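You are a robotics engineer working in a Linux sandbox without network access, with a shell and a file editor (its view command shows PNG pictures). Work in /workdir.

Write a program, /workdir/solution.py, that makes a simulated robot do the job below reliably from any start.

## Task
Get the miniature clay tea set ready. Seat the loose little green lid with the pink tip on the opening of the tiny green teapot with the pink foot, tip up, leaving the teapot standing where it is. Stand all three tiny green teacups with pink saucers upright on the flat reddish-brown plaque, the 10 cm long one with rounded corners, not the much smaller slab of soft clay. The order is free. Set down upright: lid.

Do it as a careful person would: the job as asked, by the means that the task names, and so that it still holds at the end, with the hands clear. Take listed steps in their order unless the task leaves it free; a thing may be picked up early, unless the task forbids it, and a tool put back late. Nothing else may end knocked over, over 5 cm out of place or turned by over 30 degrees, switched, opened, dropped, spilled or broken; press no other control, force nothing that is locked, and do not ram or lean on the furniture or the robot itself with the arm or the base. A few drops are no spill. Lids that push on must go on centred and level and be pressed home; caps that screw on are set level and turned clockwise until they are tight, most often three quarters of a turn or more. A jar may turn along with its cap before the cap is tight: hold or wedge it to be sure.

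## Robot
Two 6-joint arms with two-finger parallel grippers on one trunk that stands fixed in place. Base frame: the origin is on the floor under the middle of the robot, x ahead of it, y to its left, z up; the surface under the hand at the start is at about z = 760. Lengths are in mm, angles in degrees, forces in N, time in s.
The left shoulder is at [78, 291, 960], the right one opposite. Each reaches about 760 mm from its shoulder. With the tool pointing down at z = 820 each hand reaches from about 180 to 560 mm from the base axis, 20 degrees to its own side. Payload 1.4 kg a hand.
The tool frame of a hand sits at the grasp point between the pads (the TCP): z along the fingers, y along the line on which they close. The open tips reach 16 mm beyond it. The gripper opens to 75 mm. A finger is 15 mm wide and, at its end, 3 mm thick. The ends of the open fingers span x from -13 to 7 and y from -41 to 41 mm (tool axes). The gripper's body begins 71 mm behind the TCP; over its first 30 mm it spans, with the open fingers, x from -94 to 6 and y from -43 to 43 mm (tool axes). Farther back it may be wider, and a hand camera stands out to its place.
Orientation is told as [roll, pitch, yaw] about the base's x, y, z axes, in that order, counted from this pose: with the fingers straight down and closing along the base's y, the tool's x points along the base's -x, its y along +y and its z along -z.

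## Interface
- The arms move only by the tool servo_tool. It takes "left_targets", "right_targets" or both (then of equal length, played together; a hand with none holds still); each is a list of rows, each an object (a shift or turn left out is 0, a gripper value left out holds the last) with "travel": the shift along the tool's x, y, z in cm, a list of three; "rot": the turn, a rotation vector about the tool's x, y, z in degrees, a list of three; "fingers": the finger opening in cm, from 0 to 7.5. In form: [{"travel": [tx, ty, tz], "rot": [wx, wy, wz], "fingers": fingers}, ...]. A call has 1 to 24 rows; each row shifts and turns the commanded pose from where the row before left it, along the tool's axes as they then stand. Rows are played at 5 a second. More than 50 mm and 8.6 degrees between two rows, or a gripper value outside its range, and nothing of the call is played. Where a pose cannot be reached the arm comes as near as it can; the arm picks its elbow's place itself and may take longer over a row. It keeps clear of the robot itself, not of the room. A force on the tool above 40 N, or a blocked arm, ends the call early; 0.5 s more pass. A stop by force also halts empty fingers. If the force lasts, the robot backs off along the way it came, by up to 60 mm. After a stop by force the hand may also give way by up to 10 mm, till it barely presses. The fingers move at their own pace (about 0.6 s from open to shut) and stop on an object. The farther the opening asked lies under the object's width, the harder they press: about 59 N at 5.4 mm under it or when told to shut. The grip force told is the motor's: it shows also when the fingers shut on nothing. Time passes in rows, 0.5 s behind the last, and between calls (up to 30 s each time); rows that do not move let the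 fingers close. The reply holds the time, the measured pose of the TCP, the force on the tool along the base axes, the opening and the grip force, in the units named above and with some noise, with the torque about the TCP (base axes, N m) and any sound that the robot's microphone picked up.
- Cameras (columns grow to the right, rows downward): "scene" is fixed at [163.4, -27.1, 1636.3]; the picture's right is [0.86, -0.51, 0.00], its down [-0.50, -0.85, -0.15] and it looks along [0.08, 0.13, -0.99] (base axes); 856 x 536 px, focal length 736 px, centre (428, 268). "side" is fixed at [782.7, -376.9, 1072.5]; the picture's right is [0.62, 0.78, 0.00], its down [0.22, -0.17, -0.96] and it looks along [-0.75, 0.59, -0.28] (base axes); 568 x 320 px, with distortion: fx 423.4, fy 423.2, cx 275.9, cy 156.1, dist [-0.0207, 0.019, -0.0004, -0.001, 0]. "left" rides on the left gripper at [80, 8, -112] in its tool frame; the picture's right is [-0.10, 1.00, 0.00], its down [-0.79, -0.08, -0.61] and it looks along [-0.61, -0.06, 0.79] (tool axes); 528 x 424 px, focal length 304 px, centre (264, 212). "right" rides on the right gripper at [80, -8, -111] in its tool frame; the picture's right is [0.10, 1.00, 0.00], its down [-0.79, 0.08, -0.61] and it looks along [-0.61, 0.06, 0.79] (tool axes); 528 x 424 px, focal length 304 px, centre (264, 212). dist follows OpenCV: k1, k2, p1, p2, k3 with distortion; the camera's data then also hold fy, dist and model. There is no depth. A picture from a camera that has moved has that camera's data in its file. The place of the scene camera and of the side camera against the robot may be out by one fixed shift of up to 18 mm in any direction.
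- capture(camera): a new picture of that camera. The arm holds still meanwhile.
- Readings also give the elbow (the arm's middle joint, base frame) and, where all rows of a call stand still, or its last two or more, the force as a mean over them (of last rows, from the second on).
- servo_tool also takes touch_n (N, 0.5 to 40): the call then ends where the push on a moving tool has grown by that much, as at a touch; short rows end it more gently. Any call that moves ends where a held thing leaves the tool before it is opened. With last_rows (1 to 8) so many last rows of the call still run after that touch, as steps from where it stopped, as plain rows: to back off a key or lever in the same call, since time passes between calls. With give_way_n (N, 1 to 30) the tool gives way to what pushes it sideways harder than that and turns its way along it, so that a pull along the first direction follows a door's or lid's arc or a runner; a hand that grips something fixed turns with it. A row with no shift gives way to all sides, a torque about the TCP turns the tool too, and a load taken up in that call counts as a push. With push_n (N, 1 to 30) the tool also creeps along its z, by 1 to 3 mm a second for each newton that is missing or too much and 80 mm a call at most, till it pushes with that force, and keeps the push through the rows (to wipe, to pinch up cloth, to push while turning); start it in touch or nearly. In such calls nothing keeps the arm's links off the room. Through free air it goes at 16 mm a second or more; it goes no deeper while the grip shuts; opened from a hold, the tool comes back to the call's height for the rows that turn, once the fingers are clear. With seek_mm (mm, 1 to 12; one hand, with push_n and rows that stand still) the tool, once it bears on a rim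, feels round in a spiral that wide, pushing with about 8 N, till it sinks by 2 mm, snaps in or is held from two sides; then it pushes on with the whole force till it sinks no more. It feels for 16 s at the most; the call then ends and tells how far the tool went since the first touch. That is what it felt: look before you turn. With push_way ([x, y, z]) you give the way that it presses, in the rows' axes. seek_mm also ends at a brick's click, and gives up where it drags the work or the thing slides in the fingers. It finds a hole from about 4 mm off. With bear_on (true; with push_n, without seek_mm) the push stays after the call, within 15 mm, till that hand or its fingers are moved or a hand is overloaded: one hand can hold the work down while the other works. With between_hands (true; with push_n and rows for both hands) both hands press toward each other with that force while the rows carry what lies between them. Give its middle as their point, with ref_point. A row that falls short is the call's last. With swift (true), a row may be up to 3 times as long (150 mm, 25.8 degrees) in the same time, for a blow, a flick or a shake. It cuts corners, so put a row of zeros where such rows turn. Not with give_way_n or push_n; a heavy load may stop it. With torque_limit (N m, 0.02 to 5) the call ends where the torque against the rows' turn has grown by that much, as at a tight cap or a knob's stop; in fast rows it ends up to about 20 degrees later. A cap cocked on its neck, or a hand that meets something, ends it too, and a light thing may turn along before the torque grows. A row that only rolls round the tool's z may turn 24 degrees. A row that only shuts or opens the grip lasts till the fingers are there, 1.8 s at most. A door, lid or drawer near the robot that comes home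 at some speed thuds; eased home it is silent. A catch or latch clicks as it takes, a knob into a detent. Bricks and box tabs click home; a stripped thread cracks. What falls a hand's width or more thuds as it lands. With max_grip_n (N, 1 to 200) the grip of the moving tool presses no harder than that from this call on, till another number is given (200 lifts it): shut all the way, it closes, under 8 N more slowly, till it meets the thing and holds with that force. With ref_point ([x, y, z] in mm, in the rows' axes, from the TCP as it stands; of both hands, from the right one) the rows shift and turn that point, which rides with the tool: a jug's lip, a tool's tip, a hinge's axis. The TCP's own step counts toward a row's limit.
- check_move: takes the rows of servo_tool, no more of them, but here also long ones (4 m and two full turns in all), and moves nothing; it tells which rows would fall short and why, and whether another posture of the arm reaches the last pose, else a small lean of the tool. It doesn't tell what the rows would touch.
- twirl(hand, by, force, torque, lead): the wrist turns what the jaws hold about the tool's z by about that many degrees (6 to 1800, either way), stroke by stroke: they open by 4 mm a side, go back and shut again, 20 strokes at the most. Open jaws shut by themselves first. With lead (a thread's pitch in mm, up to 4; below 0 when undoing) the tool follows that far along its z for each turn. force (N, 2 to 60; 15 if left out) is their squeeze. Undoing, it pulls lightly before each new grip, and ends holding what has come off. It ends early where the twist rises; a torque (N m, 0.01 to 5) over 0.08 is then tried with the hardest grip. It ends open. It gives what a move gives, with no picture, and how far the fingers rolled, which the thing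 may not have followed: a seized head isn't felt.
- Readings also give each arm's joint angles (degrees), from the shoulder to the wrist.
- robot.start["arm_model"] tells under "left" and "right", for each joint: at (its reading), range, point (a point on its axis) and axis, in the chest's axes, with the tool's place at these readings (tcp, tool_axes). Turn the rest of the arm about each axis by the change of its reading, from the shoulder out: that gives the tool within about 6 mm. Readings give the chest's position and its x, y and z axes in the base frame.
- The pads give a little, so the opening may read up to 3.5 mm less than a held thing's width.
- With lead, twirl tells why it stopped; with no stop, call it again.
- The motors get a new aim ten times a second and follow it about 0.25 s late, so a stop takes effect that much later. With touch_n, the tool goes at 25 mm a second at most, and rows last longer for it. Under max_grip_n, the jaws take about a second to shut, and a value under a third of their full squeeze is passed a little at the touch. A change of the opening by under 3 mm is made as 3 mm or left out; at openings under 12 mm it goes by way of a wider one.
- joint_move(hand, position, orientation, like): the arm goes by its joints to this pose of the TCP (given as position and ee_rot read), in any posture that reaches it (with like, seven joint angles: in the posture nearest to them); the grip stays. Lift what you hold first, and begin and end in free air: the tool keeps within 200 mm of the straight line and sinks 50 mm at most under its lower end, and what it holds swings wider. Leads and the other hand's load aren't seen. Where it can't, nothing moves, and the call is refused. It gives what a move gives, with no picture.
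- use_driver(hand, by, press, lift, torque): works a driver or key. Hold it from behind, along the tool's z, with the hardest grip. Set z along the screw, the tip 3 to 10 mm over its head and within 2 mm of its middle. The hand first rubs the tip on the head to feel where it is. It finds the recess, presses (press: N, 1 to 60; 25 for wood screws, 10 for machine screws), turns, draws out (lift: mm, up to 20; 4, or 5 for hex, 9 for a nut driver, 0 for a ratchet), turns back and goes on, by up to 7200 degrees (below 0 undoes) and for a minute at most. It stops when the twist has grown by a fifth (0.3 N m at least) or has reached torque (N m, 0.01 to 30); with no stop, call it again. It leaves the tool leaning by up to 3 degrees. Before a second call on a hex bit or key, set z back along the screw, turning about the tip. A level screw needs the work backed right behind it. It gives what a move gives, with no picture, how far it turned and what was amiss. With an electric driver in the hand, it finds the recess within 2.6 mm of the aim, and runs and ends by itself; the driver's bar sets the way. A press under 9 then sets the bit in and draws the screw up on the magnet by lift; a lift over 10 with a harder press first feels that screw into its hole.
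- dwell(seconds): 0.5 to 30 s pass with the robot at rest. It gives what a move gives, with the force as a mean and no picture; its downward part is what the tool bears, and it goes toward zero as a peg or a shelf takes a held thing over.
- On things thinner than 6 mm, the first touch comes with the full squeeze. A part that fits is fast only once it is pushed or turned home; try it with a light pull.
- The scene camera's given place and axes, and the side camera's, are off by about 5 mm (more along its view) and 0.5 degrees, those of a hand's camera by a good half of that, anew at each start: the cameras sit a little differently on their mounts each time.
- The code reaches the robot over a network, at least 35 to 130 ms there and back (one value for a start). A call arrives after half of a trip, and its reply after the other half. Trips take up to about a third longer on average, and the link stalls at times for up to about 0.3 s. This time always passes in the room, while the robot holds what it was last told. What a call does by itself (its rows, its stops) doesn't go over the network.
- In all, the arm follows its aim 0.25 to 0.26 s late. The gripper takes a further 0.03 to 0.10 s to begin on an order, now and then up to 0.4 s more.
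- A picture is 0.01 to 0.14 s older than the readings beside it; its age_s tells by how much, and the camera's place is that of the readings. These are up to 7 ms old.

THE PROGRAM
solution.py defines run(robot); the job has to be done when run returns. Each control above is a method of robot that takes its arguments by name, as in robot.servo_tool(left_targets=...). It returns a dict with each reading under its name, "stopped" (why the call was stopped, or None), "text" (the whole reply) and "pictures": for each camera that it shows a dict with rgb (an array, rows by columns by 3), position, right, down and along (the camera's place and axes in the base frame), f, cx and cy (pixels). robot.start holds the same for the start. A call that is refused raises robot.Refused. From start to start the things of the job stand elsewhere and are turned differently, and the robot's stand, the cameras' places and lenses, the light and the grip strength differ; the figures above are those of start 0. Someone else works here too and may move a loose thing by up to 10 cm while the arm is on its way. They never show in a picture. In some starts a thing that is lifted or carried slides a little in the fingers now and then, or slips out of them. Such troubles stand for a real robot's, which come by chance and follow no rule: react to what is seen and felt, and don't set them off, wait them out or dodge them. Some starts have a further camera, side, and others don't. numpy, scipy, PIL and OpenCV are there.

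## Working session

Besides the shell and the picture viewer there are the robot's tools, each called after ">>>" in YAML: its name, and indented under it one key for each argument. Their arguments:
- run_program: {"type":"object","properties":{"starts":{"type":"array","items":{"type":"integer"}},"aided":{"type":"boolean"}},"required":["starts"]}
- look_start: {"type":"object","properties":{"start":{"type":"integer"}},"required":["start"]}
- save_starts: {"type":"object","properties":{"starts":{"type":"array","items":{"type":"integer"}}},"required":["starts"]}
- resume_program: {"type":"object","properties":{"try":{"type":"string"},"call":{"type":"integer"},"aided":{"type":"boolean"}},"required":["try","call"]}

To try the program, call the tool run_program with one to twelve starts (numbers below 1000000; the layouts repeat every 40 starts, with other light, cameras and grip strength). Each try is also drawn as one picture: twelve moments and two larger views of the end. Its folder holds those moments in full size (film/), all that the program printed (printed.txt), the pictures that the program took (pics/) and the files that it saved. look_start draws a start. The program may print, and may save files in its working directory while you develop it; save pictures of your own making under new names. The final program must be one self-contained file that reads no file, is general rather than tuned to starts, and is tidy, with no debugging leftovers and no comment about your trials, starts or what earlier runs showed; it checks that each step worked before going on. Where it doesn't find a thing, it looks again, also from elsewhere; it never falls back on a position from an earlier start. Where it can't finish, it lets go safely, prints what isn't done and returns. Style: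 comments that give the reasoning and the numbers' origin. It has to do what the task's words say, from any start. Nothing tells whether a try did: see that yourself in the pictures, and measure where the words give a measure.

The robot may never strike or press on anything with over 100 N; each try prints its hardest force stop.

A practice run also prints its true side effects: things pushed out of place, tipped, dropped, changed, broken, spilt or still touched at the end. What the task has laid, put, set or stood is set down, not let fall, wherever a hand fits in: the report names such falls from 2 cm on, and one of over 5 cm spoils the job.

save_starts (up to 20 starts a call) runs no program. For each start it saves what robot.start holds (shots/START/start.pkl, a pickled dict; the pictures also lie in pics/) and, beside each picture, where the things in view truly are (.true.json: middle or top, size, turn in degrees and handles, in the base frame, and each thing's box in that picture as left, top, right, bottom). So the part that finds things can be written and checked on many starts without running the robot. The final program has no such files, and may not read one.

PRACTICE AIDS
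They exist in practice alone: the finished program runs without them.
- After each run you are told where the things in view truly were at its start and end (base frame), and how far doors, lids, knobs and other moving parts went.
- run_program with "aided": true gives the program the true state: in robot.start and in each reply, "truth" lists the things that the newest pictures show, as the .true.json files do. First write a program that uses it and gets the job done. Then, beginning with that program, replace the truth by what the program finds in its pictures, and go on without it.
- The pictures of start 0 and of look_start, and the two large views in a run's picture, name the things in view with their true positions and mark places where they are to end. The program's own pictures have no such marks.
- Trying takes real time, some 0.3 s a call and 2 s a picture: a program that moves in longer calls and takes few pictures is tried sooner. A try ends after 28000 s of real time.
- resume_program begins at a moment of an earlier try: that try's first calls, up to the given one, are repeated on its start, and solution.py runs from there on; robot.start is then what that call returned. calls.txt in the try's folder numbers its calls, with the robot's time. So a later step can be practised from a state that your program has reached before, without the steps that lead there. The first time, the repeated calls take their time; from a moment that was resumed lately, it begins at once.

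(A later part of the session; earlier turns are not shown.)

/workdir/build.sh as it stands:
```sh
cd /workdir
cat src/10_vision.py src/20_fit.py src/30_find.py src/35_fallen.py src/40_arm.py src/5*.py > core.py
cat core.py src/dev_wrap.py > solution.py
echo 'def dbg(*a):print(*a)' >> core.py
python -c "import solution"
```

>>> run_program:
  starts: [48,53,58]
  aided: true

```text
start 48: the program ran to its end; ended at 649 s after 472 calls; force stops 0; side effects: none; picture: runs/030_start48/film.png
truly, at the start (base frame, mm): clay teapot lid middle [289.0, 317.0, 766.0], turned -19.0 degrees; clay teapot middle [386.0, 246.0, 771.0], turned 2.0 degrees; clay teacup with pressed-on saucer middle [399.0, -79.0, 770.0], turned -145.0 degrees; clay base plaque top [280.0, 100.0, 766.0], turned -90.0 degrees; clay teacup with pressed-on saucer middle [415.0, -36.0, 769.0], turned -128.0 degrees; clay teacup with pressed-on saucer middle [438.0, 3.0, 769.0], turned 171.0 degrees; clay base plaque middle [280.0, 100.0, 763.0], turned -90.0 degrees; small wooden tray middle [415.0, -35.0, 764.0], turned -90.0 degrees; orange clay figurine middle [412.0, 117.0, 779.0], turned -90.0 degrees; clay plate middle [407.0, -168.0, 769.0], turned -90.0 degrees; clay ox middle [440.0, 123.0, 787.0], turned -90.0 degrees; clay cooking stove middle [443.0, -162.0, 774.0], turned -82.0 degrees; clay plate middle [407.0, -202.0, 769.0], turned -90.0 degrees; clay watermelon middle [484.0, 102.0, 804.0], turned -90.0 degrees; clay watermelon half middle [480.0, 114.0, 800.0], turned -90.0 degrees; clay watermelon half middle [483.0, 124.0, 800.0], turned -90.0 degrees
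truly, at the end (base frame, mm): clay teapot lid middle [384.0, 246.0, 786.0], turned 115.0 degrees; clay teapot middle [386.0, 246.0, 771.0], turned 2.0 degrees; clay teacup with pressed-on saucer middle [287.0, 100.0, 772.0], turned -151.0 degrees; clay base plaque top [280.0, 100.0, 766.0], turned -90.0 degrees; clay teacup with pressed-on saucer middle [277.0, 131.0, 771.0], turned -44.0 degrees; clay teacup with pressed-on saucer middle [274.0, 74.0, 771.0], turned 164.0 degrees; clay plum middle [409.0, -310.0, 773.0], turned -40.0 degrees; clay lemon middle [409.0, -276.0, 773.0], turned -90.0 degrees; clay pail middle [451.0, -322.0, 777.0], turned -90.0 degrees; clay cooking pot middle [449.0, -286.0, 774.0], turned -90.0 degrees; clay flatbread middle [409.0, -240.0, 769.0], turned -90.0 degrees; banding wheel plate middle [240.0, -530.0, 814.0], turned to -0.0 degrees (shut 0.0, open 360.0); clay water pitcher middle [453.0, -252.0, 776.0], turned -90.0 degrees; clay charpai cot middle [507.0, -306.0, 778.0], turned -98.0 degrees; clay plate middle [407.0, -202.0, 769.0], turned -90.0 degrees; display board middle [465.0, -240.0, 764.0], turned -90.0 degrees
truly, parts that move: banding wheel plate turns from 0 (shut) to 360 (open) degrees: -0 at the start, -0 to -0 on the way, -0 at the end; clay house door turns from 0 (shut) to 100 (open) degrees: 38 at the start, 38 to 38 on the way, 38 at the end
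lid True cups True
116 pictures; dropped on purpose; dropped on purpose; dropped on purpose

start 53: the program ran to its end; ended at 811 s after 527 calls; force stops 0; side effects: none; picture: runs/030_start53/film.png
truly, at the start (base frame, mm): clay teapot lid middle [402.0, 251.0, 766.0], turned -139.0 degrees; clay teapot middle [483.0, 247.0, 771.0], turned -86.0 degrees; clay teacup with pressed-on saucer middle [533.0, -69.0, 770.0], turned 7.0 degrees; clay base plaque top [380.0, 100.0, 766.0], turned -90.0 degrees; clay teacup with pressed-on saucer middle [515.0, -36.0, 769.0], turned -128.0 degrees; clay teacup with pressed-on saucer middle [525.0, 5.0, 769.0], turned -119.0 degrees; clay base plaque middle [380.0, 100.0, 763.0], turned -90.0 degrees; orange clay figurine middle [512.0, 117.0, 779.0], turned -90.0 degrees; clay ox middle [540.0, 123.0, 787.0], turned -90.0 degrees; clay watermelon half middle [583.0, 124.0, 800.0], turned -90.0 degrees; clay watermelon half middle [580.0, 114.0, 800.0], turned -90.0 degrees; clay watermelon middle [584.0, 102.0, 804.0], turned -90.0 degrees; clay strawberry middle [598.0, 121.0, 801.0], turned -90.0 degrees; clay fruit cart middle [596.0, 111.0, 780.0], turned -90.0 degrees; clay orange middle [609.0, 122.0, 803.0], turned -90.0 degrees; small wooden tray middle [515.0, -35.0, 764.0], turned -90.0 degrees
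truly, at the end (base frame, mm): clay teapot lid middle [389.0, 224.0, 766.0], turned -79.0 degrees; clay teapot middle [483.0, 247.0, 771.0], turned -86.0 degrees; clay teacup with pressed-on saucer middle [382.0, 131.0, 772.0], turned 30.0 degrees; clay base plaque top [380.0, 100.0, 766.0], turned -90.0 degrees; clay teacup with pressed-on saucer middle [374.0, 74.0, 771.0], turned -61.0 degrees; clay teacup with pressed-on saucer middle [399.0, 102.0, 771.0], turned -110.0 degrees; banding wheel plate middle [340.0, -530.0, 814.0], turned to -0.0 degrees (shut 0.0, open 360.0); clay plum middle [509.0, -310.0, 773.0], turned -40.0 degrees; clay lemon middle [509.0, -276.0, 773.0], turned -90.0 degrees; clay flatbread middle [509.0, -240.0, 769.0], turned -90.0 degrees; clay pail middle [551.0, -322.0, 777.0], turned -90.0 degrees; clay cooking pot middle [549.0, -286.0, 774.0], turned -90.0 degrees; clay plate middle [507.0, -202.0, 769.0], turned -90.0 degrees; clay water pitcher middle [553.0, -252.0, 776.0], turned -90.0 degrees; clay plate middle [507.0, -168.0, 769.0], turned -90.0 degrees; clay griddle middle [547.0, -210.0, 770.0], turned -110.0 degrees
truly, parts that move: clay house door turns from 0 (shut) to 100 (open) degrees: 38 at the start, 38 to 38 on the way, 38 at the end; banding wheel plate turns from 0 (shut) to 360 (open) degrees: -0 at the start, -0 to -0 on the way, -0 at the end
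lid False cups True
161 pictures; dropped on purpose; the toppled thing lies out of reach; the toppled thing lies out of reach; the toppled thing lies out of reach; the toppled thing lies out of reach; the toppled thing lies out of reach; the toppled thing lies out of reach; dropped on purpose; dropped on purpose; the toppled thing lies out of reach; the toppled thing lies out of reach; the toppled thing lies out of reach; the toppled thing lies out of reach; the toppled thing lies out of reach; the toppled thing lies out of reach

start 58: the program ran to its end; ended at 873 s after 607 calls; force stops 0; side effects: teacup tipped; teacup tipped; picture: runs/030_start58/film.png
truly, at the start (base frame, mm): clay teapot lid middle [370.0, 210.0, 766.0], turned 33.0 degrees; clay teapot middle [481.0, 157.0, 771.0], turned 10.0 degrees; clay teacup with pressed-on saucer middle [448.0, -125.0, 770.0], turned 91.0 degrees; clay base plaque top [330.0, 50.0, 766.0], turned -90.0 degrees; clay teacup with pressed-on saucer middle [465.0, -86.0, 769.0], turned -128.0 degrees; clay teacup with pressed-on saucer middle [449.0, -44.0, 769.0], turned -157.0 degrees; clay base plaque middle [330.0, 50.0, 763.0], turned -90.0 degrees; clay plate middle [457.0, -218.0, 769.0], turned -90.0 degrees; small wooden tray middle [465.0, -85.0, 764.0], turned -90.0 degrees; orange clay figurine middle [462.0, 67.0, 779.0], turned -90.0 degrees; clay plate middle [457.0, -252.0, 769.0], turned -90.0 degrees; clay cooking stove middle [493.0, -212.0, 774.0], turned -82.0 degrees; clay ox middle [489.0, 73.0, 787.0], turned -90.0 degrees; clay flatbread middle [459.0, -290.0, 769.0], turned -90.0 degrees; clay griddle middle [497.0, -260.0, 770.0], turned -110.0 degrees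; clay watermelon half middle [533.0, 74.0, 800.0], turned -90.0 degrees
truly, at the end (base frame, mm): clay teapot lid middle [479.0, 157.0, 786.0], turned 78.0 degrees; clay teapot middle [481.0, 157.0, 771.0], turned 10.0 degrees; clay teacup with pressed-on saucer middle [321.0, 25.0, 772.0], turned 73.0 degrees; clay base plaque top [330.0, 50.0, 766.0], turned -90.0 degrees; clay teacup with pressed-on saucer middle [423.0, 7.0, 765.0], turned 45.0 degrees; clay teacup with pressed-on saucer middle [426.0, -28.0, 766.0], turned -139.0 degrees; clay plum middle [459.0, -360.0, 773.0], turned -40.0 degrees; clay lemon middle [459.0, -326.0, 773.0], turned -90.0 degrees; clay flatbread middle [459.0, -290.0, 769.0], turned -90.0 degrees; clay pail middle [501.0, -372.0, 777.0], turned -90.0 degrees; clay cooking pot middle [499.0, -336.0, 774.0], turned -90.0 degrees; clay plate middle [457.0, -252.0, 769.0], turned -90.0 degrees; clay water pitcher middle [503.0, -302.0, 776.0], turned -90.0 degrees; banding wheel plate middle [290.0, -580.0, 814.0], turned to -0.0 degrees (shut 0.0, open 360.0); clay plate middle [457.0, -218.0, 769.0], turned -90.0 degrees; clay griddle middle [497.0, -260.0, 770.0], turned -110.0 degrees
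truly, parts that move: clay house door turns from 0 (shut) to 100 (open) degrees: 38 at the start, 38 to 38 on the way, 38 at the end; banding wheel plate turns from 0 (shut) to 360 (open) degrees: -0 at the start, -0 to -0 on the way, -0 at the end
lid True cups False
179 pictures; dropped on purpose; dropped on purpose; dropped on purpose; the arm fell short; the arm fell short; the arm fell short; the arm fell short; the arm fell short; the arm fell short; the arm fell short; the arm fell short; the arm fell short; the arm fell short; the arm fell short; the arm fell short; the arm fell short; the arm fell short; the arm fell short; the arm fell short; the arm fell short; the arm fell short; the arm fell short; the arm fell short; the arm fell short; the arm fell short; the arm fell short; the arm fell short; the arm fell short; the arm fell short; the arm fell short; the arm fell short; the arm fell short; the arm fell short; the arm fell short; the arm fell short; the arm fell short; the arm fell short; the arm fell short; the arm fell short; the arm fell short; the arm fell short; the arm fell short; the arm fell short; the arm fell short; the arm fell short; the arm fell short
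```

```bash
cd /workdir && sh build.sh && wc -l src/*.py && cat src/40_arm.py
```

```text
  149 src/10_vision.py
  178 src/20_fit.py
   92 src/30_find.py
   63 src/35_fallen.py
  246 src/40_arm.py
  568 src/50_job.py
   20 src/dev_close.py
   46 src/dev_collect.py
   25 src/dev_creep.py
   45 src/dev_cups.py
   42 src/dev_drop.py
   86 src/dev_exp.py
   22 src/dev_joint.py
   20 src/dev_probe.py
   29 src/dev_prof.py
   18 src/dev_slip.py
   24 src/dev_stroke.py
   37 src/dev_wrap.py
 1710 total


TIP = np.array([1.2, 0.0, 16.0])
FINGER_TIP = np.array([(x, y, z) for x, z, t in ((6.5, 16, 2.7), (-4.2, 16, 2.7), (6.5, -4, 6.3), (-22.5, -4, 6.3))
                       for y in (0, t)])
BODY = np.array([(x, y, z) for x in (-94, 8) for y in (-45, 45) for z in (-69, -100)])
CAMERA_BOX = np.array([(x, y, z) for x in (60, 100) for y in (-25, 25) for z in (-92, -130)])
PEDESTAL = (175, 897)
FINGER_ROOT = np.r_[FINGER_TIP[4:], [(6.5, 0, -71), (6.5, 38, -71), (-94, 0, -71), (-94, 38, -71)]]


TABLE = 760.0
CRUISE = TABLE + 125
DETOURS = np.r_[np.zeros((1, 3)), circle(0, 35, 8), circle(0, 70, 8)]


class Setback(Exception):
    """A step did not work out.  The hand is put in order and the task is taken up anew."""


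def yaw_of(axes):
    return np.degrees(np.arctan2(-axes[0, 1], axes[1, 1]))


def angle_about(axis, a, b):
    return np.degrees(np.arctan2(np.cross(a, b) @ axis, a @ b - (a @ axis) * (b @ axis)))


class Arm:
    def __init__(self, robot, name):
        self.robot, self.name = robot, name
        self.note(robot.start)
        self.aim, self.aim_axes = self.tcp.copy(), self.read_axes.copy()
        model = robot.start['arm_model'][name]
        used = [k for k, (low, high) in enumerate(model['range']) if high > low]
        self.at, self.limits = np.array(model['at'])[used], np.array(model['range'])[used]
        chest = np.array(robot.start['chest position'])
        self.pivots, self.joint_axes = np.array(model['point'])[used] + chest, unit(np.array(model['axis'])[used])
        self.model_axes = np.array(model['tool_axes']).T
        self.model_wrist = self.pivots[4] + self.joint_axes[4] * ((self.pivots[5] - self.pivots[4]) @ self.joint_axes[4])
        self.wrist = self.model_axes.T @ (self.model_wrist - model['tcp'] - chest)
        picture = robot.start['pictures'][name]
        self.camera_axes = np.array([picture[k] for k in ('right', 'down', 'along')]) @ self.read_axes
        self.camera_told = self.read_axes.T @ (picture['position'] - self.tcp)
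        self.camera = self.camera_told.copy()
        self.lean = np.zeros(3)
        self.side = 1 if name == 'left' else -1
        self.calibrated = False
        self.views = []

    def note(self, reply):
        self.tcp = np.array(reply[self.name + '_position'], float)
        self.read_axes = tool_axes(*reply[self.name + '_ee_rot'])
        self.width = reply[self.name + '_width']

    def heading(self, tcp, axes):
        d = tcp + axes @ self.wrist - self.pivots[0]
        return turn([0, 0, np.degrees(np.arctan2(d[1], d[0]))])

    def error(self, tcp, axes):
        return turn(self.heading(tcp, axes) @ self.lean)

    @property
    def axes(self):
        return self.error(self.tcp, self.read_axes) @ self.read_axes

    @property
    def tip(self):
        return self.tcp + self.axes @ TIP

    @property
    def floor(self):
        """Height of the fingertips' lowest corner."""
        corners = np.array([(x, y * (self.width / 2 + 1), 0) for x in (-5.3, 5.3) for y in (-1, 1)])
        return (self.tip + corners @ self.axes.T)[:, 2].min()

    def joints(self, tip, axes):
        """Joint angles for a pose, or None where the arm is too short."""
        a, p = self.joint_axes, self.pivots
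        wrist = tip + axes @ (self.wrist - TIP)
        base = angle_about(a[0], self.model_wrist - p[0], wrist - p[0])
        back = turn(-base * a[0])
        wrist, axes = p[0] + back @ (wrist - p[0]), back @ axes
        pitch = angle_about(a[1], self.model_wrist - p[3], axes[:, 2])
        reach = wrist - turn(pitch * a[1]) @ (self.model_wrist - p[3]) - p[1]
        upper, fore = p[2] - p[1], p[3] - p[2]
        cosine = (reach @ reach - upper @ upper - fore @ fore) / (2 * np.linalg.norm(upper) * np.linalg.norm(fore))
        if abs(cosine) > 1:
            return None
        elbow = np.degrees(np.arccos(cosine)) - angle_about(a[1], upper, fore)
        shoulder = angle_about(a[1], upper + turn(elbow * a[1]) @ fore, reach)
        axes = turn(-pitch * a[1]) @ axes
        roll = angle_about(a[4], self.model_axes[:, 2], axes[:, 2])
        spin = angle_about(a[5], self.model_axes[:, 0], turn(-roll * a[4]) @ axes[:, 0])
        return self.at + [base, shoulder, elbow, pitch - shoulder - elbow, roll, spin]

    def strain(self, tip, axes):
        """Infinite for a pose that is out of reach; otherwise it grows as the elbow straightens."""
        camera = tip + (CAMERA_BOX - TIP) @ axes.T
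        if ((camera[:, 0] < PEDESTAL[0]) & (camera[:, 2] < PEDESTAL[1])).any():
            return np.inf
        angles = self.joints(tip, self.error(tip - axes @ TIP, axes).T @ axes)
        if angles is None or ((angles < self.limits[:, 0] + 4) | (angles > self.limits[:, 1] - 4)).any():
            return np.inf
        return (max(0, 72 - angles[2]) / 12) ** 2

    def reaches(self, tip, axes):
        return self.strain(tip, axes) < np.inf

    def bearing(self, point):
        return np.degrees(np.arctan2(*(point - self.pivots[0])[1::-1]))

    def easy_pose(self, point, offset=np.zeros(3), yaw=0.0):
        """Fingertips and tool axes at an offset from a point, swung about that point as far as it
        eases the arm's reach; or None."""
        across = turn([0, 0, self.bearing(point)])[:, 1]
        poses = {lean: (point + turn(-lean * across) @ offset, turn(-lean * across) @ tool_axes(0, 0, yaw))
                 for lean in range(-12, 40, 3)}
        cost, lean = min((self.strain(*pose) + (lean / 8) ** 2, lean) for lean, pose in poses.items())
        return poses[lean] if cost < np.inf else None

    def rows_to(self, aim, aim_axes, step):
        """Rows from the commanded pose to another.  The robot keeps only 0.1 mm and 0.1 degrees of a row,
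        so the rows are rounded here and each makes up for the one before."""
        start, start_axes = self.aim, self.aim_axes
        spin = turn_of(start_axes.T @ aim_axes)
        count = max(1, int(np.ceil(max(np.linalg.norm(aim - start) / step, np.linalg.norm(spin) / 7))))
        rows = []
        for share in np.arange(1, count + 1) / count:
            travel = np.round(self.aim_axes.T @ (start + share * (aim - start) - self.aim) / 10, 2)
            rot = np.round(turn_of(self.aim_axes.T @ start_axes @ turn(share * spin)), 1)
            self.aim, self.aim_axes = self.aim + self.aim_axes @ travel * 10, self.aim_axes @ turn(rot)
            rows.append({'travel': travel.tolist(), 'rot': rot.tolist()})
        return rows

    def play(self, rows, **options):
        for k in range(0, len(rows), 24):
            reply = self.robot.servo_tool(**{self.name + '_targets': rows[k:k + 24]}, **options)
            self.note(reply)
            if reply['stopped'] or 'out of reach' in reply['text'] or np.linalg.norm(self.tcp - self.aim) > 28:
                dbg('STOP', reply['stopped'], self.tcp - self.aim)  # dev
                self.aim, self.aim_axes = self.tcp.copy(), self.read_axes.copy()
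                raise Setback(reply['stopped'] or 'the arm fell short')
        return reply

    def send(self, aim, aim_axes, step=25.0, fingers=None, rest=0, **options):
        rows = self.rows_to(aim, aim_axes, step) + [{} for _ in range(rest)]
        if fingers is not None:
            rows[0]['fingers'] = fingers / 10
        return self.play(rows, **options)

    @property
    def trail(self):
        """Where the tool ends after a stroke through free air, from its command."""
        return self.heading(self.tcp, self.read_axes) @ [1.0, 1.2, 0.0135 * apart(self.tcp, self.pivots[0])]

    def aim_for(self, tip):
        """The command at which a stroke through free air leaves the fingertips at that point."""
        return self.tcp + tip - self.tip - self.trail

    def stroke(self, end, aim_axes, height):
        """Comes down to the commanded point end from that much above it, always the same way.
        Returns how far above the command the tool has stayed."""
        top = end + height * UP
        rows = self.rows_to(np.r_[self.aim[:2], top[2]], self.aim_axes, 40)
        for point, pace in ((top + self.heading(self.tcp, self.read_axes) @ [-9, 7, 0], 8), (top, 3), (end, 2.5)):
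            rows += self.rows_to(point, aim_axes, pace)
        self.play(rows)
        return self.tcp[2] - self.aim[2]

    def relax(self):
        """Takes the pull off the joints, or they would creep while the fingers move."""
        self.send(self.tcp, self.read_axes, rest=1)

    def go(self, tip, axes, step, crowding=lambda tips: 0, **options):
        """Goes to a pose: straight, or by a detour where that keeps within reach or away from things."""
        def poses(detour):
            return [(start + share * (tip - start) + (1 - abs(2 * share - 1)) * detour, start_axes @ turn(share * spin))
                    for share in np.arange(1, 12) / 12]

        def cost(detour):
            way = poses(detour)
            return sum(min(self.strain(*pose), 40) // 16 for pose in way) * 5 + crowding(way) + np.linalg.norm(detour) / 10

        start, start_axes = self.tip, self.axes
        spin = turn_of(start_axes.T @ axes)
        detour = min(DETOURS, key=cost) if apart(start, tip) > 40 and cost(DETOURS[0]) > 3 else DETOURS[0]
        if detour.any():
            dbg('detour', detour, cost(DETOURS[0]), cost(detour))  # dev
        for tip, axes in [poses(detour)[5]] * int(detour.any()) + [(tip, axes)]:
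            tcp = tip - axes @ TIP
            self.send(tcp, self.error(tcp, axes).T @ axes, step, **options)

    def fly(self, tip, axes, **options):
        """Goes to a pose; to a distant one by way of the cruising height."""
        if apart(tip, self.tip) > 30:
            for point, pose in ((self.tip, self.axes), (tip, axes)):
                if point[2] < CRUISE - 30:
                    high = self.easy_pose(np.r_[point[:2], CRUISE], yaw=yaw_of(pose))
                    self.go(*high or (point + 30 * UP, pose), 35, **options)
        self.go(tip, axes, 35 if tip[2] > CRUISE - 30 else 20, rest=1, **options)

    def park(self):
        home = np.array([330, 360 * self.side, TABLE + 200])
        if apart(self.tip, home) > 30:
            self.fly(*self.easy_pose(home))

    def press(self, free_lag, step):
        """Steps down until the tool is held up: it no longer follows, and it is well further behind its
        command than in free air."""
        free_lag = np.clip(free_lag, self.trail[2] - 1.5, self.trail[2] + 1.5)
        for _ in range(10):
            before = self.tcp[2]
            self.nudge(-step * UP)
            if self.tcp[2] - self.aim[2] > free_lag + 2 * step and before - self.tcp[2] < step / 4:
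                dbg('press', _, free_lag, self.tcp[2] - self.aim[2])  # dev
                return
        raise Setback('nothing to touch')

    def touch(self, tip):
        """Goes down until the tool is held up, which is expected with the fingertips at that point."""
        self.press(self.stroke(self.aim_for(tip + 5 * UP), self.aim_axes, 15), 2.5)
        self.relax()

    def nudge(self, shift, step=2.5, **options):
        return self.send(self.aim + shift, self.aim_axes, step=step, **options)

    def grip(self, width, force=None):
        return self.send(self.aim, self.aim_axes, fingers=width, rest=3, **({'max_grip_n': force} if force else {}))

    def look(self):
        picture = self.robot.capture(camera=self.name)['pictures'][self.name]
        self.read_axes = np.array([picture[k] for k in ('right', 'down', 'along')]).T @ self.camera_axes
        self.tcp = picture['position'] - self.read_axes @ self.camera_told
        return self.view_of(picture)

    def view_of(self, picture):
        """A picture just taken as a view, with what the gripper hides marked."""
        tcp, axes = self.tcp, self.axes
        view = View(picture, tcp + axes @ self.camera, self.camera_axes @ axes.T)
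        view.picture = picture
        for side in (1, -1):
            for piece in (FINGER_TIP, FINGER_ROOT):
                view.cover(tcp + ((piece + [0, self.width / 2, 0]) * [1, side, 1]) @ axes.T, mask=view.hidden)
        view.cover(tcp + BODY @ axes.T, mask=view.hidden)
        return view
```

```bash
cd /workdir && cat src/50_job.py
```

```text
HOVER = np.array([15.0, 0.0, 110.0])
FIRST_STATIONS = [(x, y) for y in (-150, 150) for x in (260, 370, 480)]
MORE_STATIONS = [(x, y) for y in (-320, -10, 10, 320) for x in (230, 320, 420, 530)]
GAP = 24.0
SQUEEZE = 20
EMPTY = 0.8
SPOTS = np.array([(-28, 9, 0), (0, -9, 0), (28, 9, 0), (-28, -12, 0), (0, 12, 0), (28, -12, 0)], float)
HAND = np.array([(x, side * (GAP / 2 + thick), 16 - d) for d, thick in ((10, 8), (25, 12), (40, 18), (55, 26), (70, 34), (87, 36))
                 for side in (-1, 0, 1) for x in np.linspace(9, -8 - 1.05 * d, 2 + d // 25)]) - TIP
LIDS, CUPS = ('lid', 'fallen lid'), ('cup', 'fallen cup')
LEANS = (-8, -4, 0, 4, 8, 12, 16, 20, 25, 30)
YAWS = np.arange(-105, 106, 7.5)
Load = namedtuple('Load', 'kind foot axes width origin')


class Job:
    def __init__(self, robot):
        self.robot = robot
        self.arms = [Arm(robot, 'left'), Arm(robot, 'right')]
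        self.arm = None
        self.leads = []
        self.plaque = None
        self.load = None
        self.handled = []

    def take(self, arm):
        """Makes this the arm at work, with the other one out of its way."""
        if arm is not self.arm:
            for other in self.arms:
                if other is not arm:
                    other.park()
            self.arm = arm
        if not arm.calibrated and self.plaque:
            self.calibrate()

    def calibrate(self):
        arm = self.arm
        arm.calibrated = True
        for height in (110, 80):
            arm.fly(*arm.easy_pose(self.plaque[0], np.array([20, 0, height])) or (arm.tip, arm.axes), fingers=75)
            picture = arm.look().picture
            camera, share = fit_mount(picture, arm.camera_axes, arm.camera_told, arm.width)
            if share > 0.6:
                arm.camera = camera
            view = arm.view_of(picture)
            plaque = find_plaque(view, self.plaque[0], 150)
            if plaque:
                self.plaque = plaque
                _, _, tilt, share = fit_slab(view, PLAQUE, *plaque, tilt_weight=0.05)
                if share > 0.55:
                    arm.lean -= arm.heading(arm.tcp, arm.read_axes).T @ turn_of(tilt)
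        dbg('calibrated', arm.name, arm.lean, share)  # dev

    def observe(self, point):
        """Looks down at a point from a safe height, and notes all that is seen."""
        point = np.r_[point[:2], TABLE]
        for arm in sorted(self.arms, key=lambda arm: (abs(arm.bearing(point)) > 75, arm is not self.arm)):
            if arm.easy_pose(point, HOVER):
                self.take(arm)
                arm.fly(*arm.easy_pose(point, HOVER))
                return self.note_view(arm.look())
        raise Setback('out of reach')

    def note_view(self, view):
        centre = view.at_height(view.centre - (0, 60), TABLE)
        view.plaque, view.things = find_plaque(view, centre, 220), []
        for thing in find_things(view, centre, 220):
            if thing.kind == 'cup':
                raised = level(view, thing.foot, CUP_RIM, TABLE + 6)
                if self.over_plaque(raised, view.plaque, 9) if view.plaque else is_on_red(view, thing.foot):
                    thing = Thing('placed cup', thing.score, raised)
            view.things.append(thing)
        view.things += self.fallen_things(view, centre)
        self.leads = view.things + [lead for lead in self.leads if all(apart(lead.foot, thing.foot) > 15 for thing in view.things)]
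        self.plaque = view.plaque or self.plaque
        self.arm.views.append(view)
        return view

    def fallen_things(self, view, centre):
        """Toppled things look much like other bits of clay, so only those count that lie where one has
        been handled, or near there on a spot that was bare before.  The nearer, the likelier."""
        things = []
        for kind in {kind for kind, _ in self.handled}:
            for thing in find_fallen(view, kind, centre, 220):
                away = min(apart(thing.foot, point) for other, point in self.handled if other == kind)
                if all(apart(thing.foot, other.foot) > 12 for other in view.things):
                    if away < 20 or away < 200 and self.crowding(circle(thing.foot, 4)) < 18:
                        things.append(thing._replace(score=0.8 * thing.score - away / 100))
        return things

    def visit(self, station):
        self.take(self.arms[int(station[1] < 0)])
        pose = self.arm.easy_pose(np.r_[station, CRUISE + 10])
        if pose:
            self.arm.fly(*pose, fingers=75)
            self.note_view(self.arm.look())

    def survey(self):
        middle = np.array([400, 0, TABLE])
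        self.plaque = find_plaque(View(self.robot.start['pictures']['scene']), middle, 350)
        if not self.plaque:
            for arm in self.arms:
                arm.park()
            self.plaque = find_plaque(View(self.robot.capture(camera='scene')['pictures']['scene']), middle, 350)
        for station in FIRST_STATIONS:
            self.visit(station)

    def search(self, found, near):
        """Looks from one station after the other, the nearest first, until found() holds."""
        for station in sorted(FIRST_STATIONS + MORE_STATIONS, key=lambda s: np.hypot(*(near[:2] - s))):
            if found():
                break
            self.visit(station)
        return found()

    def lead_on(self, kinds, near=np.array([400, 0, TABLE])):
        """The likeliest place of a thing of these kinds."""
        leads = self.search(lambda: [lead for lead in self.leads if lead.kind in kinds], near)
        if not leads:
            raise Setback('no %s is to be seen' % kinds[0])
        return max(leads, key=lambda lead: lead.score)

    def locate(self, *kinds):
        """Brings a hand over a thing of these kinds.  Returns the view and the thing."""
        lead = self.lead_on(kinds)
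        for _ in range(8):
            self.leads = [other for other in self.leads if other.kind not in kinds or apart(other.foot, lead.foot) > 25]
            view = self.observe(lead.foot)
            near = [thing for thing in view.things if thing.kind in kinds and apart(thing.foot, lead.foot) < 35]
            if near:
                return view, max(near, key=lambda thing: thing.score - apart(thing.foot, lead.foot) / 50)
            lead = self.lead_on(kinds, lead.foot)
        raise Setback('no %s is where it seemed to be' % kinds[0])

    def crowding(self, points):
        """How many of these points no picture has shown to be free."""
        points = points[points[:, 2] < TABLE + 100]
        for view in self.arm.views:
            free = view.values('open', points) > 0
            if view.plaque:
                free |= self.over_plaque(view.at_height(view.project(points), TABLE + 6), view.plaque, 0)
            points = points[~free]
        return len(points)

    @staticmethod
    def over_plaque(points, plaque, margin):
        return (abs((points - plaque[0]) @ turn([0, 0, plaque[1]]))[..., :2] < np.array([50, 35]) - margin).all(-1)

    def pose_cost(self, arm, tip, lean, yaw, careful=True):
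        """What speaks against working in a pose: a twisted wrist, a straight elbow, things in the hand's way."""
        axes = tool_axes(0, -lean, yaw)
        cost = arm.strain(tip, axes) + ((yaw - arm.bearing(tip)) / 60) ** 2
        if cost == np.inf or not arm.reaches(tip + 35 * UP, axes):
            return np.inf
        return cost + (0.3 * self.crowding(tip + HAND @ axes.T) if careful else 0)

    def choose_arm(self, source, target):
        """The arm that does a transfer with more ease; a change of arms costs a little."""
        def cost(arm):
            ends = min(sum(min(self.pose_cost(arm, tip, lean, yaw, False) for yaw in YAWS[::4]) for tip in (source, target))
                       + ((lean - 4) / 7) ** 2 for lean in LEANS)
            return ends + sum((arm.bearing(tip) / 70) ** 4 for tip in (source, target)) + (arm is not self.arm)

        return min(self.arms, key=cost)

    def plan(self, source, target, usual_lean, grip_cost=lambda yaw: 0.0):
        """The tool's axes at both ends of a transfer.  The lean is the same at both ends."""
        options = []
        for lean in LEANS:
            a, first = min((self.pose_cost(self.arm, source, lean, yaw) + grip_cost(yaw), yaw) for yaw in YAWS)
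            b, second = min((self.pose_cost(self.arm, target, lean, yaw), yaw) for yaw in YAWS)
            options.append((a + b + ((lean - 4) / usual_lean) ** 2, lean, first, second))
        cost, lean, first, second = min(options)
        dbg('plan', self.arm.name, cost, lean, first, second)  # dev
        if cost == np.inf:
            raise Setback('out of reach')
        return tool_axes(0, -lean, first), tool_axes(0, -lean, second)

    def close_look(self, kind, foot, within):
        view = self.arm.look()
        near = [thing.foot for thing in find_things(view, foot, within) if thing.kind == kind]
        if not near:
            raise Setback('the %s is no longer there' % kind)
        return view, min(near, key=lambda other: apart(other, foot))

    def fit(self, view, shape, foot, least=0.35, **options):
        foot, share = fit_round(view, shape, foot, **options)
        if share < least:
            raise Setback('the outline does not fit (%.2f)' % share)
        return foot

    def straddle(self, find, foot, heights, shift=np.zeros(3)):
        """Sets the open fingertips on both sides of a thing whose floor is known.  heights are the least,
        the wanted and the greatest height of their edge at the thing's axis."""
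        def height(tip):
            return (tip - foot) @ arm.axes[:, 2] / arm.axes[2, 2]

        def in_place():
            dbg('straddle', count, arm.tip - foot - shift, height(arm.tip))  # dev
            return apart(arm.tip, foot + shift) < 2.5 and least < height(arm.tip) < greatest

        arm = self.arm
        least, wanted, greatest = heights
        end, aim_axes = arm.aim_for(foot + shift + (wanted + 0.5 - height(foot + shift)) * UP), arm.aim_axes
        for count in range(10):
            lag = arm.stroke(end, aim_axes, 22)
            if lag > arm.trail[2] + 10:
                raise Setback('something is in the way of the fingers')
            above = height(arm.tip) - wanted - 0.5
            for _ in range(6):
                if height(arm.tip) > wanted + 0.3 and apart(arm.tip, foot + shift) < 3:
                    arm.nudge(-0.7 * UP)
            arm.relax()
            if count % 3 == 0 or in_place():
                view = arm.look()
                foot = find(view, foot)
                if in_place():
                    return view, foot
            end = end + max(0.4, 0.9 / (1 + count / 2)) * np.r_[(foot + shift - arm.tip)[:2], -above]
        raise Setback('the fingers do not get into place')

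    def shut_on(self, kind, foot, least, most):
        arm = self.arm
        arm.grip(0, SQUEEZE)
        dbg('shut', arm.width, arm.tip - foot)  # dev
        if not least < arm.width < most:
            width = arm.width
            arm.grip(20)
            raise Setback('the grip is %.1f mm wide' % width)
        self.load = Load(kind, arm.axes.T @ (foot - arm.tip), arm.axes.T, arm.width, (foot, arm.axes))

    @property
    def held(self):
        """The foot of the thing in the hand."""
        return self.arm.tip + self.arm.axes @ self.load.foot

    def check_hold(self):
        if self.arm.width < EMPTY:
            raise Setback('it slipped out')

    def carry(self, foot, axes):
        """Carries the load, low, until its foot is at that point."""
        arm = self.arm
        tip = foot - axes @ self.load.foot
        if not arm.reaches(tip, axes):
            raise Setback('out of reach')
        arm.nudge((foot[2] + 5 - self.held[2]) * UP, step=8)
        self.check_hold()
        arm.go(tip, axes, 15, lambda way: self.crowding(np.concatenate([point + circle(-4 * UP, 14, 6) for point, _ in way])), rest=1)
        self.check_hold()

    def set_down(self, foot):
        self.arm.touch(self.arm.tip + foot - self.held)
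        self.let_go()

    def let_go(self):
        arm = self.arm
        arm.grip(max(arm.width + 10, 16))
        self.forget_load()
        arm.nudge(36 * UP, step=6)

    def forget_load(self):
        """Notes where the load has left the hand, in case it has toppled there."""
        point, self.load = self.load and (self.load.kind, self.held), None
        if point:
            self.handled.append(point)

    def recover(self):
        """Puts back what the hand still holds, or looks where it has gone, and lifts the hand clear."""
        arm = self.arm
        arm.relax()
        if self.load and arm.width > EMPTY:
            foot, axes = self.load.origin
            self.carry(foot + 34 * UP, axes)
            self.set_down(foot)
        elif arm.tip[2] < TABLE + 60:
            self.forget_load()
            arm.nudge(35 * UP, step=8, fingers=max(arm.width, GAP))
            self.observe(arm.tip)

    def feel_floor(self, spot):
        """Height of the surface at a bare spot, felt with shut fingers."""
        arm = self.arm
        arm.nudge(spot + 28 * UP - arm.tip, step=8)
        arm.touch(spot)
        floor = arm.floor
        dbg('floor', floor - spot[2])  # dev
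        arm.nudge(34 * UP, step=8)
        return floor

    def pick_cup(self, foot, axes, gap, shift, on_tray):
        def find(view, foot):
            return level(view, self.fit(view, CUP, foot, 0.2, fixed_range=True), CUP_RIM, foot[2])

        arm = self.arm
        self.handled.append(('cup', foot))
        arm.fly(foot + 55 * UP, axes, fingers=0)
        view, foot = self.close_look('cup', foot + 4 * on_tray * UP, 25)
        spot = bare_spot(view, 'wood' if on_tray else 'plain', 0.6, foot, 19 if on_tray else 25)
        if spot is None:
            raise Setback('there is no bare spot near the cup')
        foot = level(view, foot, CUP_RIM, self.feel_floor(spot))
        arm.nudge(foot + 30 * UP - arm.tip, step=8, fingers=gap, rest=1)
        view, foot = self.close_look('cup', foot, 15)
        view, foot = self.straddle(find, find(view, foot), (4.0, 5.5, 7.6), shift)
        self.shut_on('cup', foot, 6, 17)

    def move_cup(self, placed):
        centre, yaw = self.plaque
        spots = centre + SPOTS @ turn([0, 0, yaw]).T
        spot = spots[np.argmax([min([30] + [apart(spot, foot) for foot in placed]) for spot in spots])] + 6 * UP
        arm = self.choose_arm(self.lead_on(CUPS).foot + 8 * UP, spot + 6 * UP)
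        if arm is not self.arm:
            self.take(arm)
            spot = spot + self.look_at_plaque().plaque[0] - centre
        view, cup = self.locate(*CUPS)
        if cup.kind != 'cup':
            return self.set_upright('cup', cup.foot)
        handle = handle_direction(view, cup.foot)
        normal, gap = nearest_wall(view, cup.foot)
        beside, inside = 0 < gap < 20, -19 < gap <= 0

        def grip_cost(yaw):
            ahead, across, _ = normal @ turn([0, 0, yaw])
            return 5 * np.sin(np.radians(yaw - handle)) ** 4 + (100 * beside + 2 * inside) * across ** 2 - beside * ahead

        pick, place = self.plan(cup.foot + 8 * UP, spot + 6 * UP, 8, grip_cost)
        dbg('cup', cup.foot, handle, normal, gap)  # dev
        wide = abs(turn([0, 0, handle])[:, 0] @ pick[:, 1]) > 0.6
        self.pick_cup(cup.foot, pick, 26 if wide else 20, 2 * beside * normal, gap <= 0)
        self.leads = [lead for lead in self.leads if apart(lead.foot, cup.foot) > 20]
        self.carry(spot + 26 * UP - 14 * unit(place[:, 0] * [1, 1, 0]), place)
        spot = bare_spot(self.arm.look(), 'is red', 0.17, spot, 15)
        if spot is None:
            raise Setback('the plaque is no longer there')
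        dbg('spot', spot - self.held)  # dev
        self.carry(spot + 20 * UP, place)
        self.set_down(spot)

    def plan_turn(self, centre, axis, spot):
        """The tool's axes for gripping a toppled thing across its widest disc, and for setting it down
        turned towards upright."""
        arm, tilt = self.arm, np.degrees(np.arccos(axis[2]))
        azimuth = np.degrees(np.arctan2(axis[1], axis[0]))
        ways = [(azimuth, -1), (azimuth + 180, 1)] if tilt < 170 else [(yaw, sign) for yaw in YAWS[::2] for sign in (-1, 1)]
        options = []
        for sign in (-1, 1):
            for first in (32, 27, 18, 9, 0):
                second = max(first - tilt, -32)
                a, start = min((self.pose_cost(arm, centre, sign * first, (yaw + 180) % 360 - 180), yaw) for yaw, way in ways if way == sign)
                b, end = min((self.pose_cost(arm, spot, sign * second, yaw) + min(9, self.pose_cost(arm, spot, sign * 32, yaw)) / 2, yaw) for yaw in YAWS)
                cost = a + b + 2 * sign + 0.5 * (tilt - first + second) + (first ** 2 + second ** 2) / 400
                options.append((cost, sign * first, start, sign * second, end))
        cost, first, start, second, end = min(options)
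        dbg('turn', tilt, azimuth, cost, first, start, second, end)  # dev
        if cost == np.inf:
            raise Setback('the toppled thing lies out of reach')
        return tool_axes(0, -first, start), tool_axes(0, -second, end)

    def set_upright(self, kind, foot):
        """Turns a toppled thing towards upright, by as much as the hand can lean to both sides, and sets
        it on the bare table.  From a tilt of under 45 degrees it settles on its base; from more, it
        comes to rest in the next posture, and is taken again."""
        def find(view, foot, reach=5):
            scores, feet = match(view, body, foot, [axis], reach)
            dbg('match', scores[0], feet[0] - foot)  # dev
            if scores[0] < 0.15:
                raise Setback('the toppled %s has moved' % kind)
            return feet[0]

        arm, body = self.arm, BODIES[kind]
        self.leads = [lead for lead in self.leads if apart(lead.foot, foot) > 15]
        self.handled.append((kind, foot))
        easy = foot + np.clip(380 - apart(foot, arm.pivots[0]), -40, 40) * turn([0, 0, arm.bearing(foot)])[:, 0]
        spot = bare_spot(arm.views[-1], 'plain', 0.6, easy, 30)
        if spot is None:
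            raise Setback('there is no bare spot near the toppled %s' % kind)
        axes, scores = attitudes(body, 10), 0
        for yaw in (-70, 0, 70):
            pose = arm.easy_pose(foot, 55 * UP, np.clip(arm.bearing(foot) + yaw, -100, 100))
            if pose:
                arm.fly(*pose, fingers=body.width + 13)
                scores = scores + match(arm.look(), body, foot, axes, 14)[0]
        axis = axes[np.argmax(scores)]
        if axis[2] == 1:
            raise Setback('the %s is not toppled' % kind)
        height = resting_height(body, axis)
        pick, place = self.plan_turn(foot + height * UP, axis, spot + 6 * UP)
        arm.fly(foot + 45 * UP, pick)
        foot = find(arm.look(), foot, 22)
        arm.nudge(foot + 27 * UP - arm.tip, step=5)
        foot = find(arm.look(), foot, 12)
        arm.touch(foot + 7 * UP)
        view = arm.look()
        foot = find(view, level(view, foot, 6, arm.floor), 8)
        _, foot = self.straddle(find, foot, (height - 5, height - 2.4, height - 1.2), 2.5 * pick[:, 2] * [1, 1, 0])
        self.shut_on(kind, foot + height * UP, 0.55 * body.width, body.width + 4)
        self.carry(spot + 28 * UP, place)
        self.set_down(spot + 7 * UP)
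        self.observe(spot)

    def look_at_plaque(self):
        if not self.plaque or not self.observe(self.plaque[0]).plaque:
            near, self.plaque = self.plaque[0] if self.plaque else np.array([400, 0, TABLE]), None
            if not self.search(lambda: self.plaque, near) or not self.observe(self.plaque[0]).plaque:
                raise Setback('the plaque is not to be seen')
        return self.arm.views[-1]

    def cups_left(self):
        """What is still to do about the cups, or None."""
        placed = [thing.foot for thing in self.look_at_plaque().things if thing.kind == 'placed cup']
        dbg('placed', len(placed))  # dev
        return None if len(placed) >= 3 else lambda: self.move_cup(placed)

    def tip_offset(self, view, foot, up=UP):
        """How far (px) the lid's pink tip shows from where it would on a lid with this foot and axis."""
        point = foot + LID_TIP * up
        uv, strength = spot(view, 'pink', point, 4, 1.5)
        return uv - view.project(point), strength

    def pick_lid(self, foot, axes):
        def find(view, foot):
            return level(view, self.fit(view, LID, foot), LID['anchor'], foot[2])

        arm = self.arm
        self.handled.append(('lid', foot))
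        arm.fly(foot + 42 * UP, axes, fingers=GAP)
        view, foot = self.close_look('lid', foot, 25)
        foot = self.fit(view, LID, foot)
        arm.nudge(foot + 22 * UP - arm.tip, step=5)
        view, foot = self.close_look('lid', foot, 12)
        foot = self.fit(view, LID, foot)
        arm.touch(foot + UP)
        view = arm.look()
        foot = find(view, level(view, foot, LID['anchor'], arm.floor))
        view, foot = self.straddle(find, foot, (2.5, 3.1, 3.6))
        self.lid_tip = self.tip_offset(view, foot)[0]
        self.shut_on('lid', foot, 10.2, 11.8)
        view = arm.look()
        uv = view.project(foot + LID_TIP * UP) + self.tip_offset(view, foot)[0] - self.lid_tip
        foot = view.at_height(uv, foot[2] + LID_TIP) - LID_TIP * UP
        self.load = self.load._replace(foot=arm.axes.T @ (foot - arm.tip))

    def look_past_lid(self):
        """A view in which the lid in the hand is marked as hiding what is behind it."""
        self.check_hold()
        view = self.arm.look()
        axes = self.arm.axes @ self.load.axes
        offset, strength = self.tip_offset(view, self.held, axes[:, 2])
        slide = (offset - self.lid_tip) / view.scale(self.held)
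        dbg('slide', slide, strength, self.arm.width)  # dev
        if np.linalg.norm(slide) > 1.2:
            raise Setback('the lid has slid in the fingers')
        view.cover(self.held + LID['parts'][0][1] @ axes.T, mask=view.hidden)
        return view

    def seat_lid(self, pot, axes):
        arm = self.arm
        ahead, across, mouth = unit(-axes[:, 0] * [1, 1, 0]), axes[:, 1], MOUTH_HEIGHT * UP
        for _ in range(3):
            self.carry(pot + mouth + 10 * ahead + 17 * UP, axes)
            view = self.look_past_lid()
            pots = [thing.foot for thing in find_things(view, pot, 130) if thing.kind == 'pot']
            if not pots:
                raise Setback('the teapot is no longer there')
            shift, pot = apart(pot, pots[0]), pots[0]
            if shift < 15:
                break
        pot = self.fit(view, POT, pot)
        end, aim_axes = pot + mouth + 8 * ahead + 6 * UP + arm.tcp - self.held, arm.aim_axes
        free_lag = arm.stroke(end, aim_axes, 22)
        view = self.look_past_lid()
        pot = self.fit(view, POT, pot)
        pot = self.fit(view, MOUTH, pot, fixed_range=True, search=0)
        shape = imprint(view, POT, pot)
        goal = 2.2 * across
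        end = end + pot + mouth + goal - self.held - 2.5 * UP
        grid = np.c_[np.mgrid[-2:2.01:0.1, -2:2.01:0.1].reshape(2, -1).T, np.zeros(41 * 41)]
        belief = np.exp(-(grid ** 2).sum(1) / (2 * 0.6 ** 2))
        lip_felt = False
        for count in range(16):
            lag = arm.stroke(end, aim_axes, 24)
            arm.press(free_lag, 1.5)
            view = self.look_past_lid()
            seen = self.fit(view, shape, pot, fixed_range=True)
            resting = level(view, seen, MOUTH_HEIGHT, self.held[2] - MOUTH_HEIGHT)
            if not lip_felt and abs((self.held - resting) @ across) > 1.2 and apart(self.held, resting) < 5:
                lip_felt = True
                dbg('lip', resting[2] - pot[2])  # dev
                end = end + (resting - pot) * UP
                pot = resting
            pot = level(view, seen, MOUTH_HEIGHT, pot[2])
            offset = self.held - pot - mouth
            dbg('stroke', count, goal[:2], offset, lag, pot)  # dev
            if lip_felt and np.hypot(*offset[:2]) < 1.8 and offset[2] < -0.9:
                dbg('pushed', offset[2], self.load.foot)  # dev
                arm.relax()
                return self.let_go()
            belief *= 1 - 0.7 * np.exp(-((grid - offset)[:, :2] ** 2).sum(1) / (2 * 0.4 ** 2))
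            miss = (goal - offset) * [1, 1, 0]
            aim = grid[belief.argmax()] if lip_felt else goal
            end, goal = end + aim - goal + (0.7 if count < 2 else 0.5) * miss, aim
        raise Setback('the lid does not go in')

    def lid_sits(self, view, foot):
        foot = self.fit(view, CLOSED_POT, foot, fixed_range=True) + SEAT * UP
        off = np.linalg.norm(self.tip_offset(view, foot)[0]) / view.scale(foot)
        dbg('sits', off)  # dev
        return off < 1.9

    def move_lid(self, pot):
        arm = self.choose_arm(self.lead_on(LIDS).foot + 3 * UP, pot + 25 * UP)
        if arm is not self.arm:
            self.take(arm)
            pot = self.locate('pot')[1].foot
        lid = self.locate(*LIDS)[1]
        if lid.kind != 'lid':
            return self.set_upright('lid', lid.foot)
        pick, place = self.plan(lid.foot + 3 * UP, pot + 25 * UP, 5)
        self.pick_lid(lid.foot, pick)
        self.seat_lid(pot, place)

    def free_lid(self, pot):
        raise Setback('the lid is cocked')

    def lid_left(self):
        """What is still to do about the lid, or None."""
        view, pot = self.locate('pot')
        if np.median(view.values('dark', circle(pot.foot + MOUTH_HEIGHT * UP, 2))) > -70:
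            return lambda: self.move_lid(pot.foot)
        return None if self.lid_sits(view, pot.foot) else lambda: self.free_lid(pot.foot)

    def attempt(self, step):
        """Takes a step and gives its result.  After a setback it puts the hand in order and gives False."""
        for action in (step, self.recover, self.recover, self.give_up):
            try:
                result = action()
                return result if action is step else False
            except (Setback, self.robot.Refused) as setback:
                dbg('SETBACK', setback)  # dev
        return False

    def give_up(self):
        """Sets the load down right under the hand."""
        if self.load:
            self.set_down(np.r_[self.held[:2], TABLE + 10])

    def persist(self, work_left, tries):
        """Looks what is left of a task and does that, until nothing is left.  Tells whether it got there."""
        for tried in range(tries + 1):
            work = self.attempt(work_left)
            if work is None:
                return True
            if work and tried < tries:
                self.attempt(work)
        return False


def run(robot):
    job = Job(robot)
    job.attempt(job.survey)
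    for _ in range(2):
        lid, cups = job.persist(job.lid_left, 7), job.persist(job.cups_left, 12)
    for arm in job.arms:
        job.attempt(arm.park)
    print('lid', lid, 'cups', cups)
```

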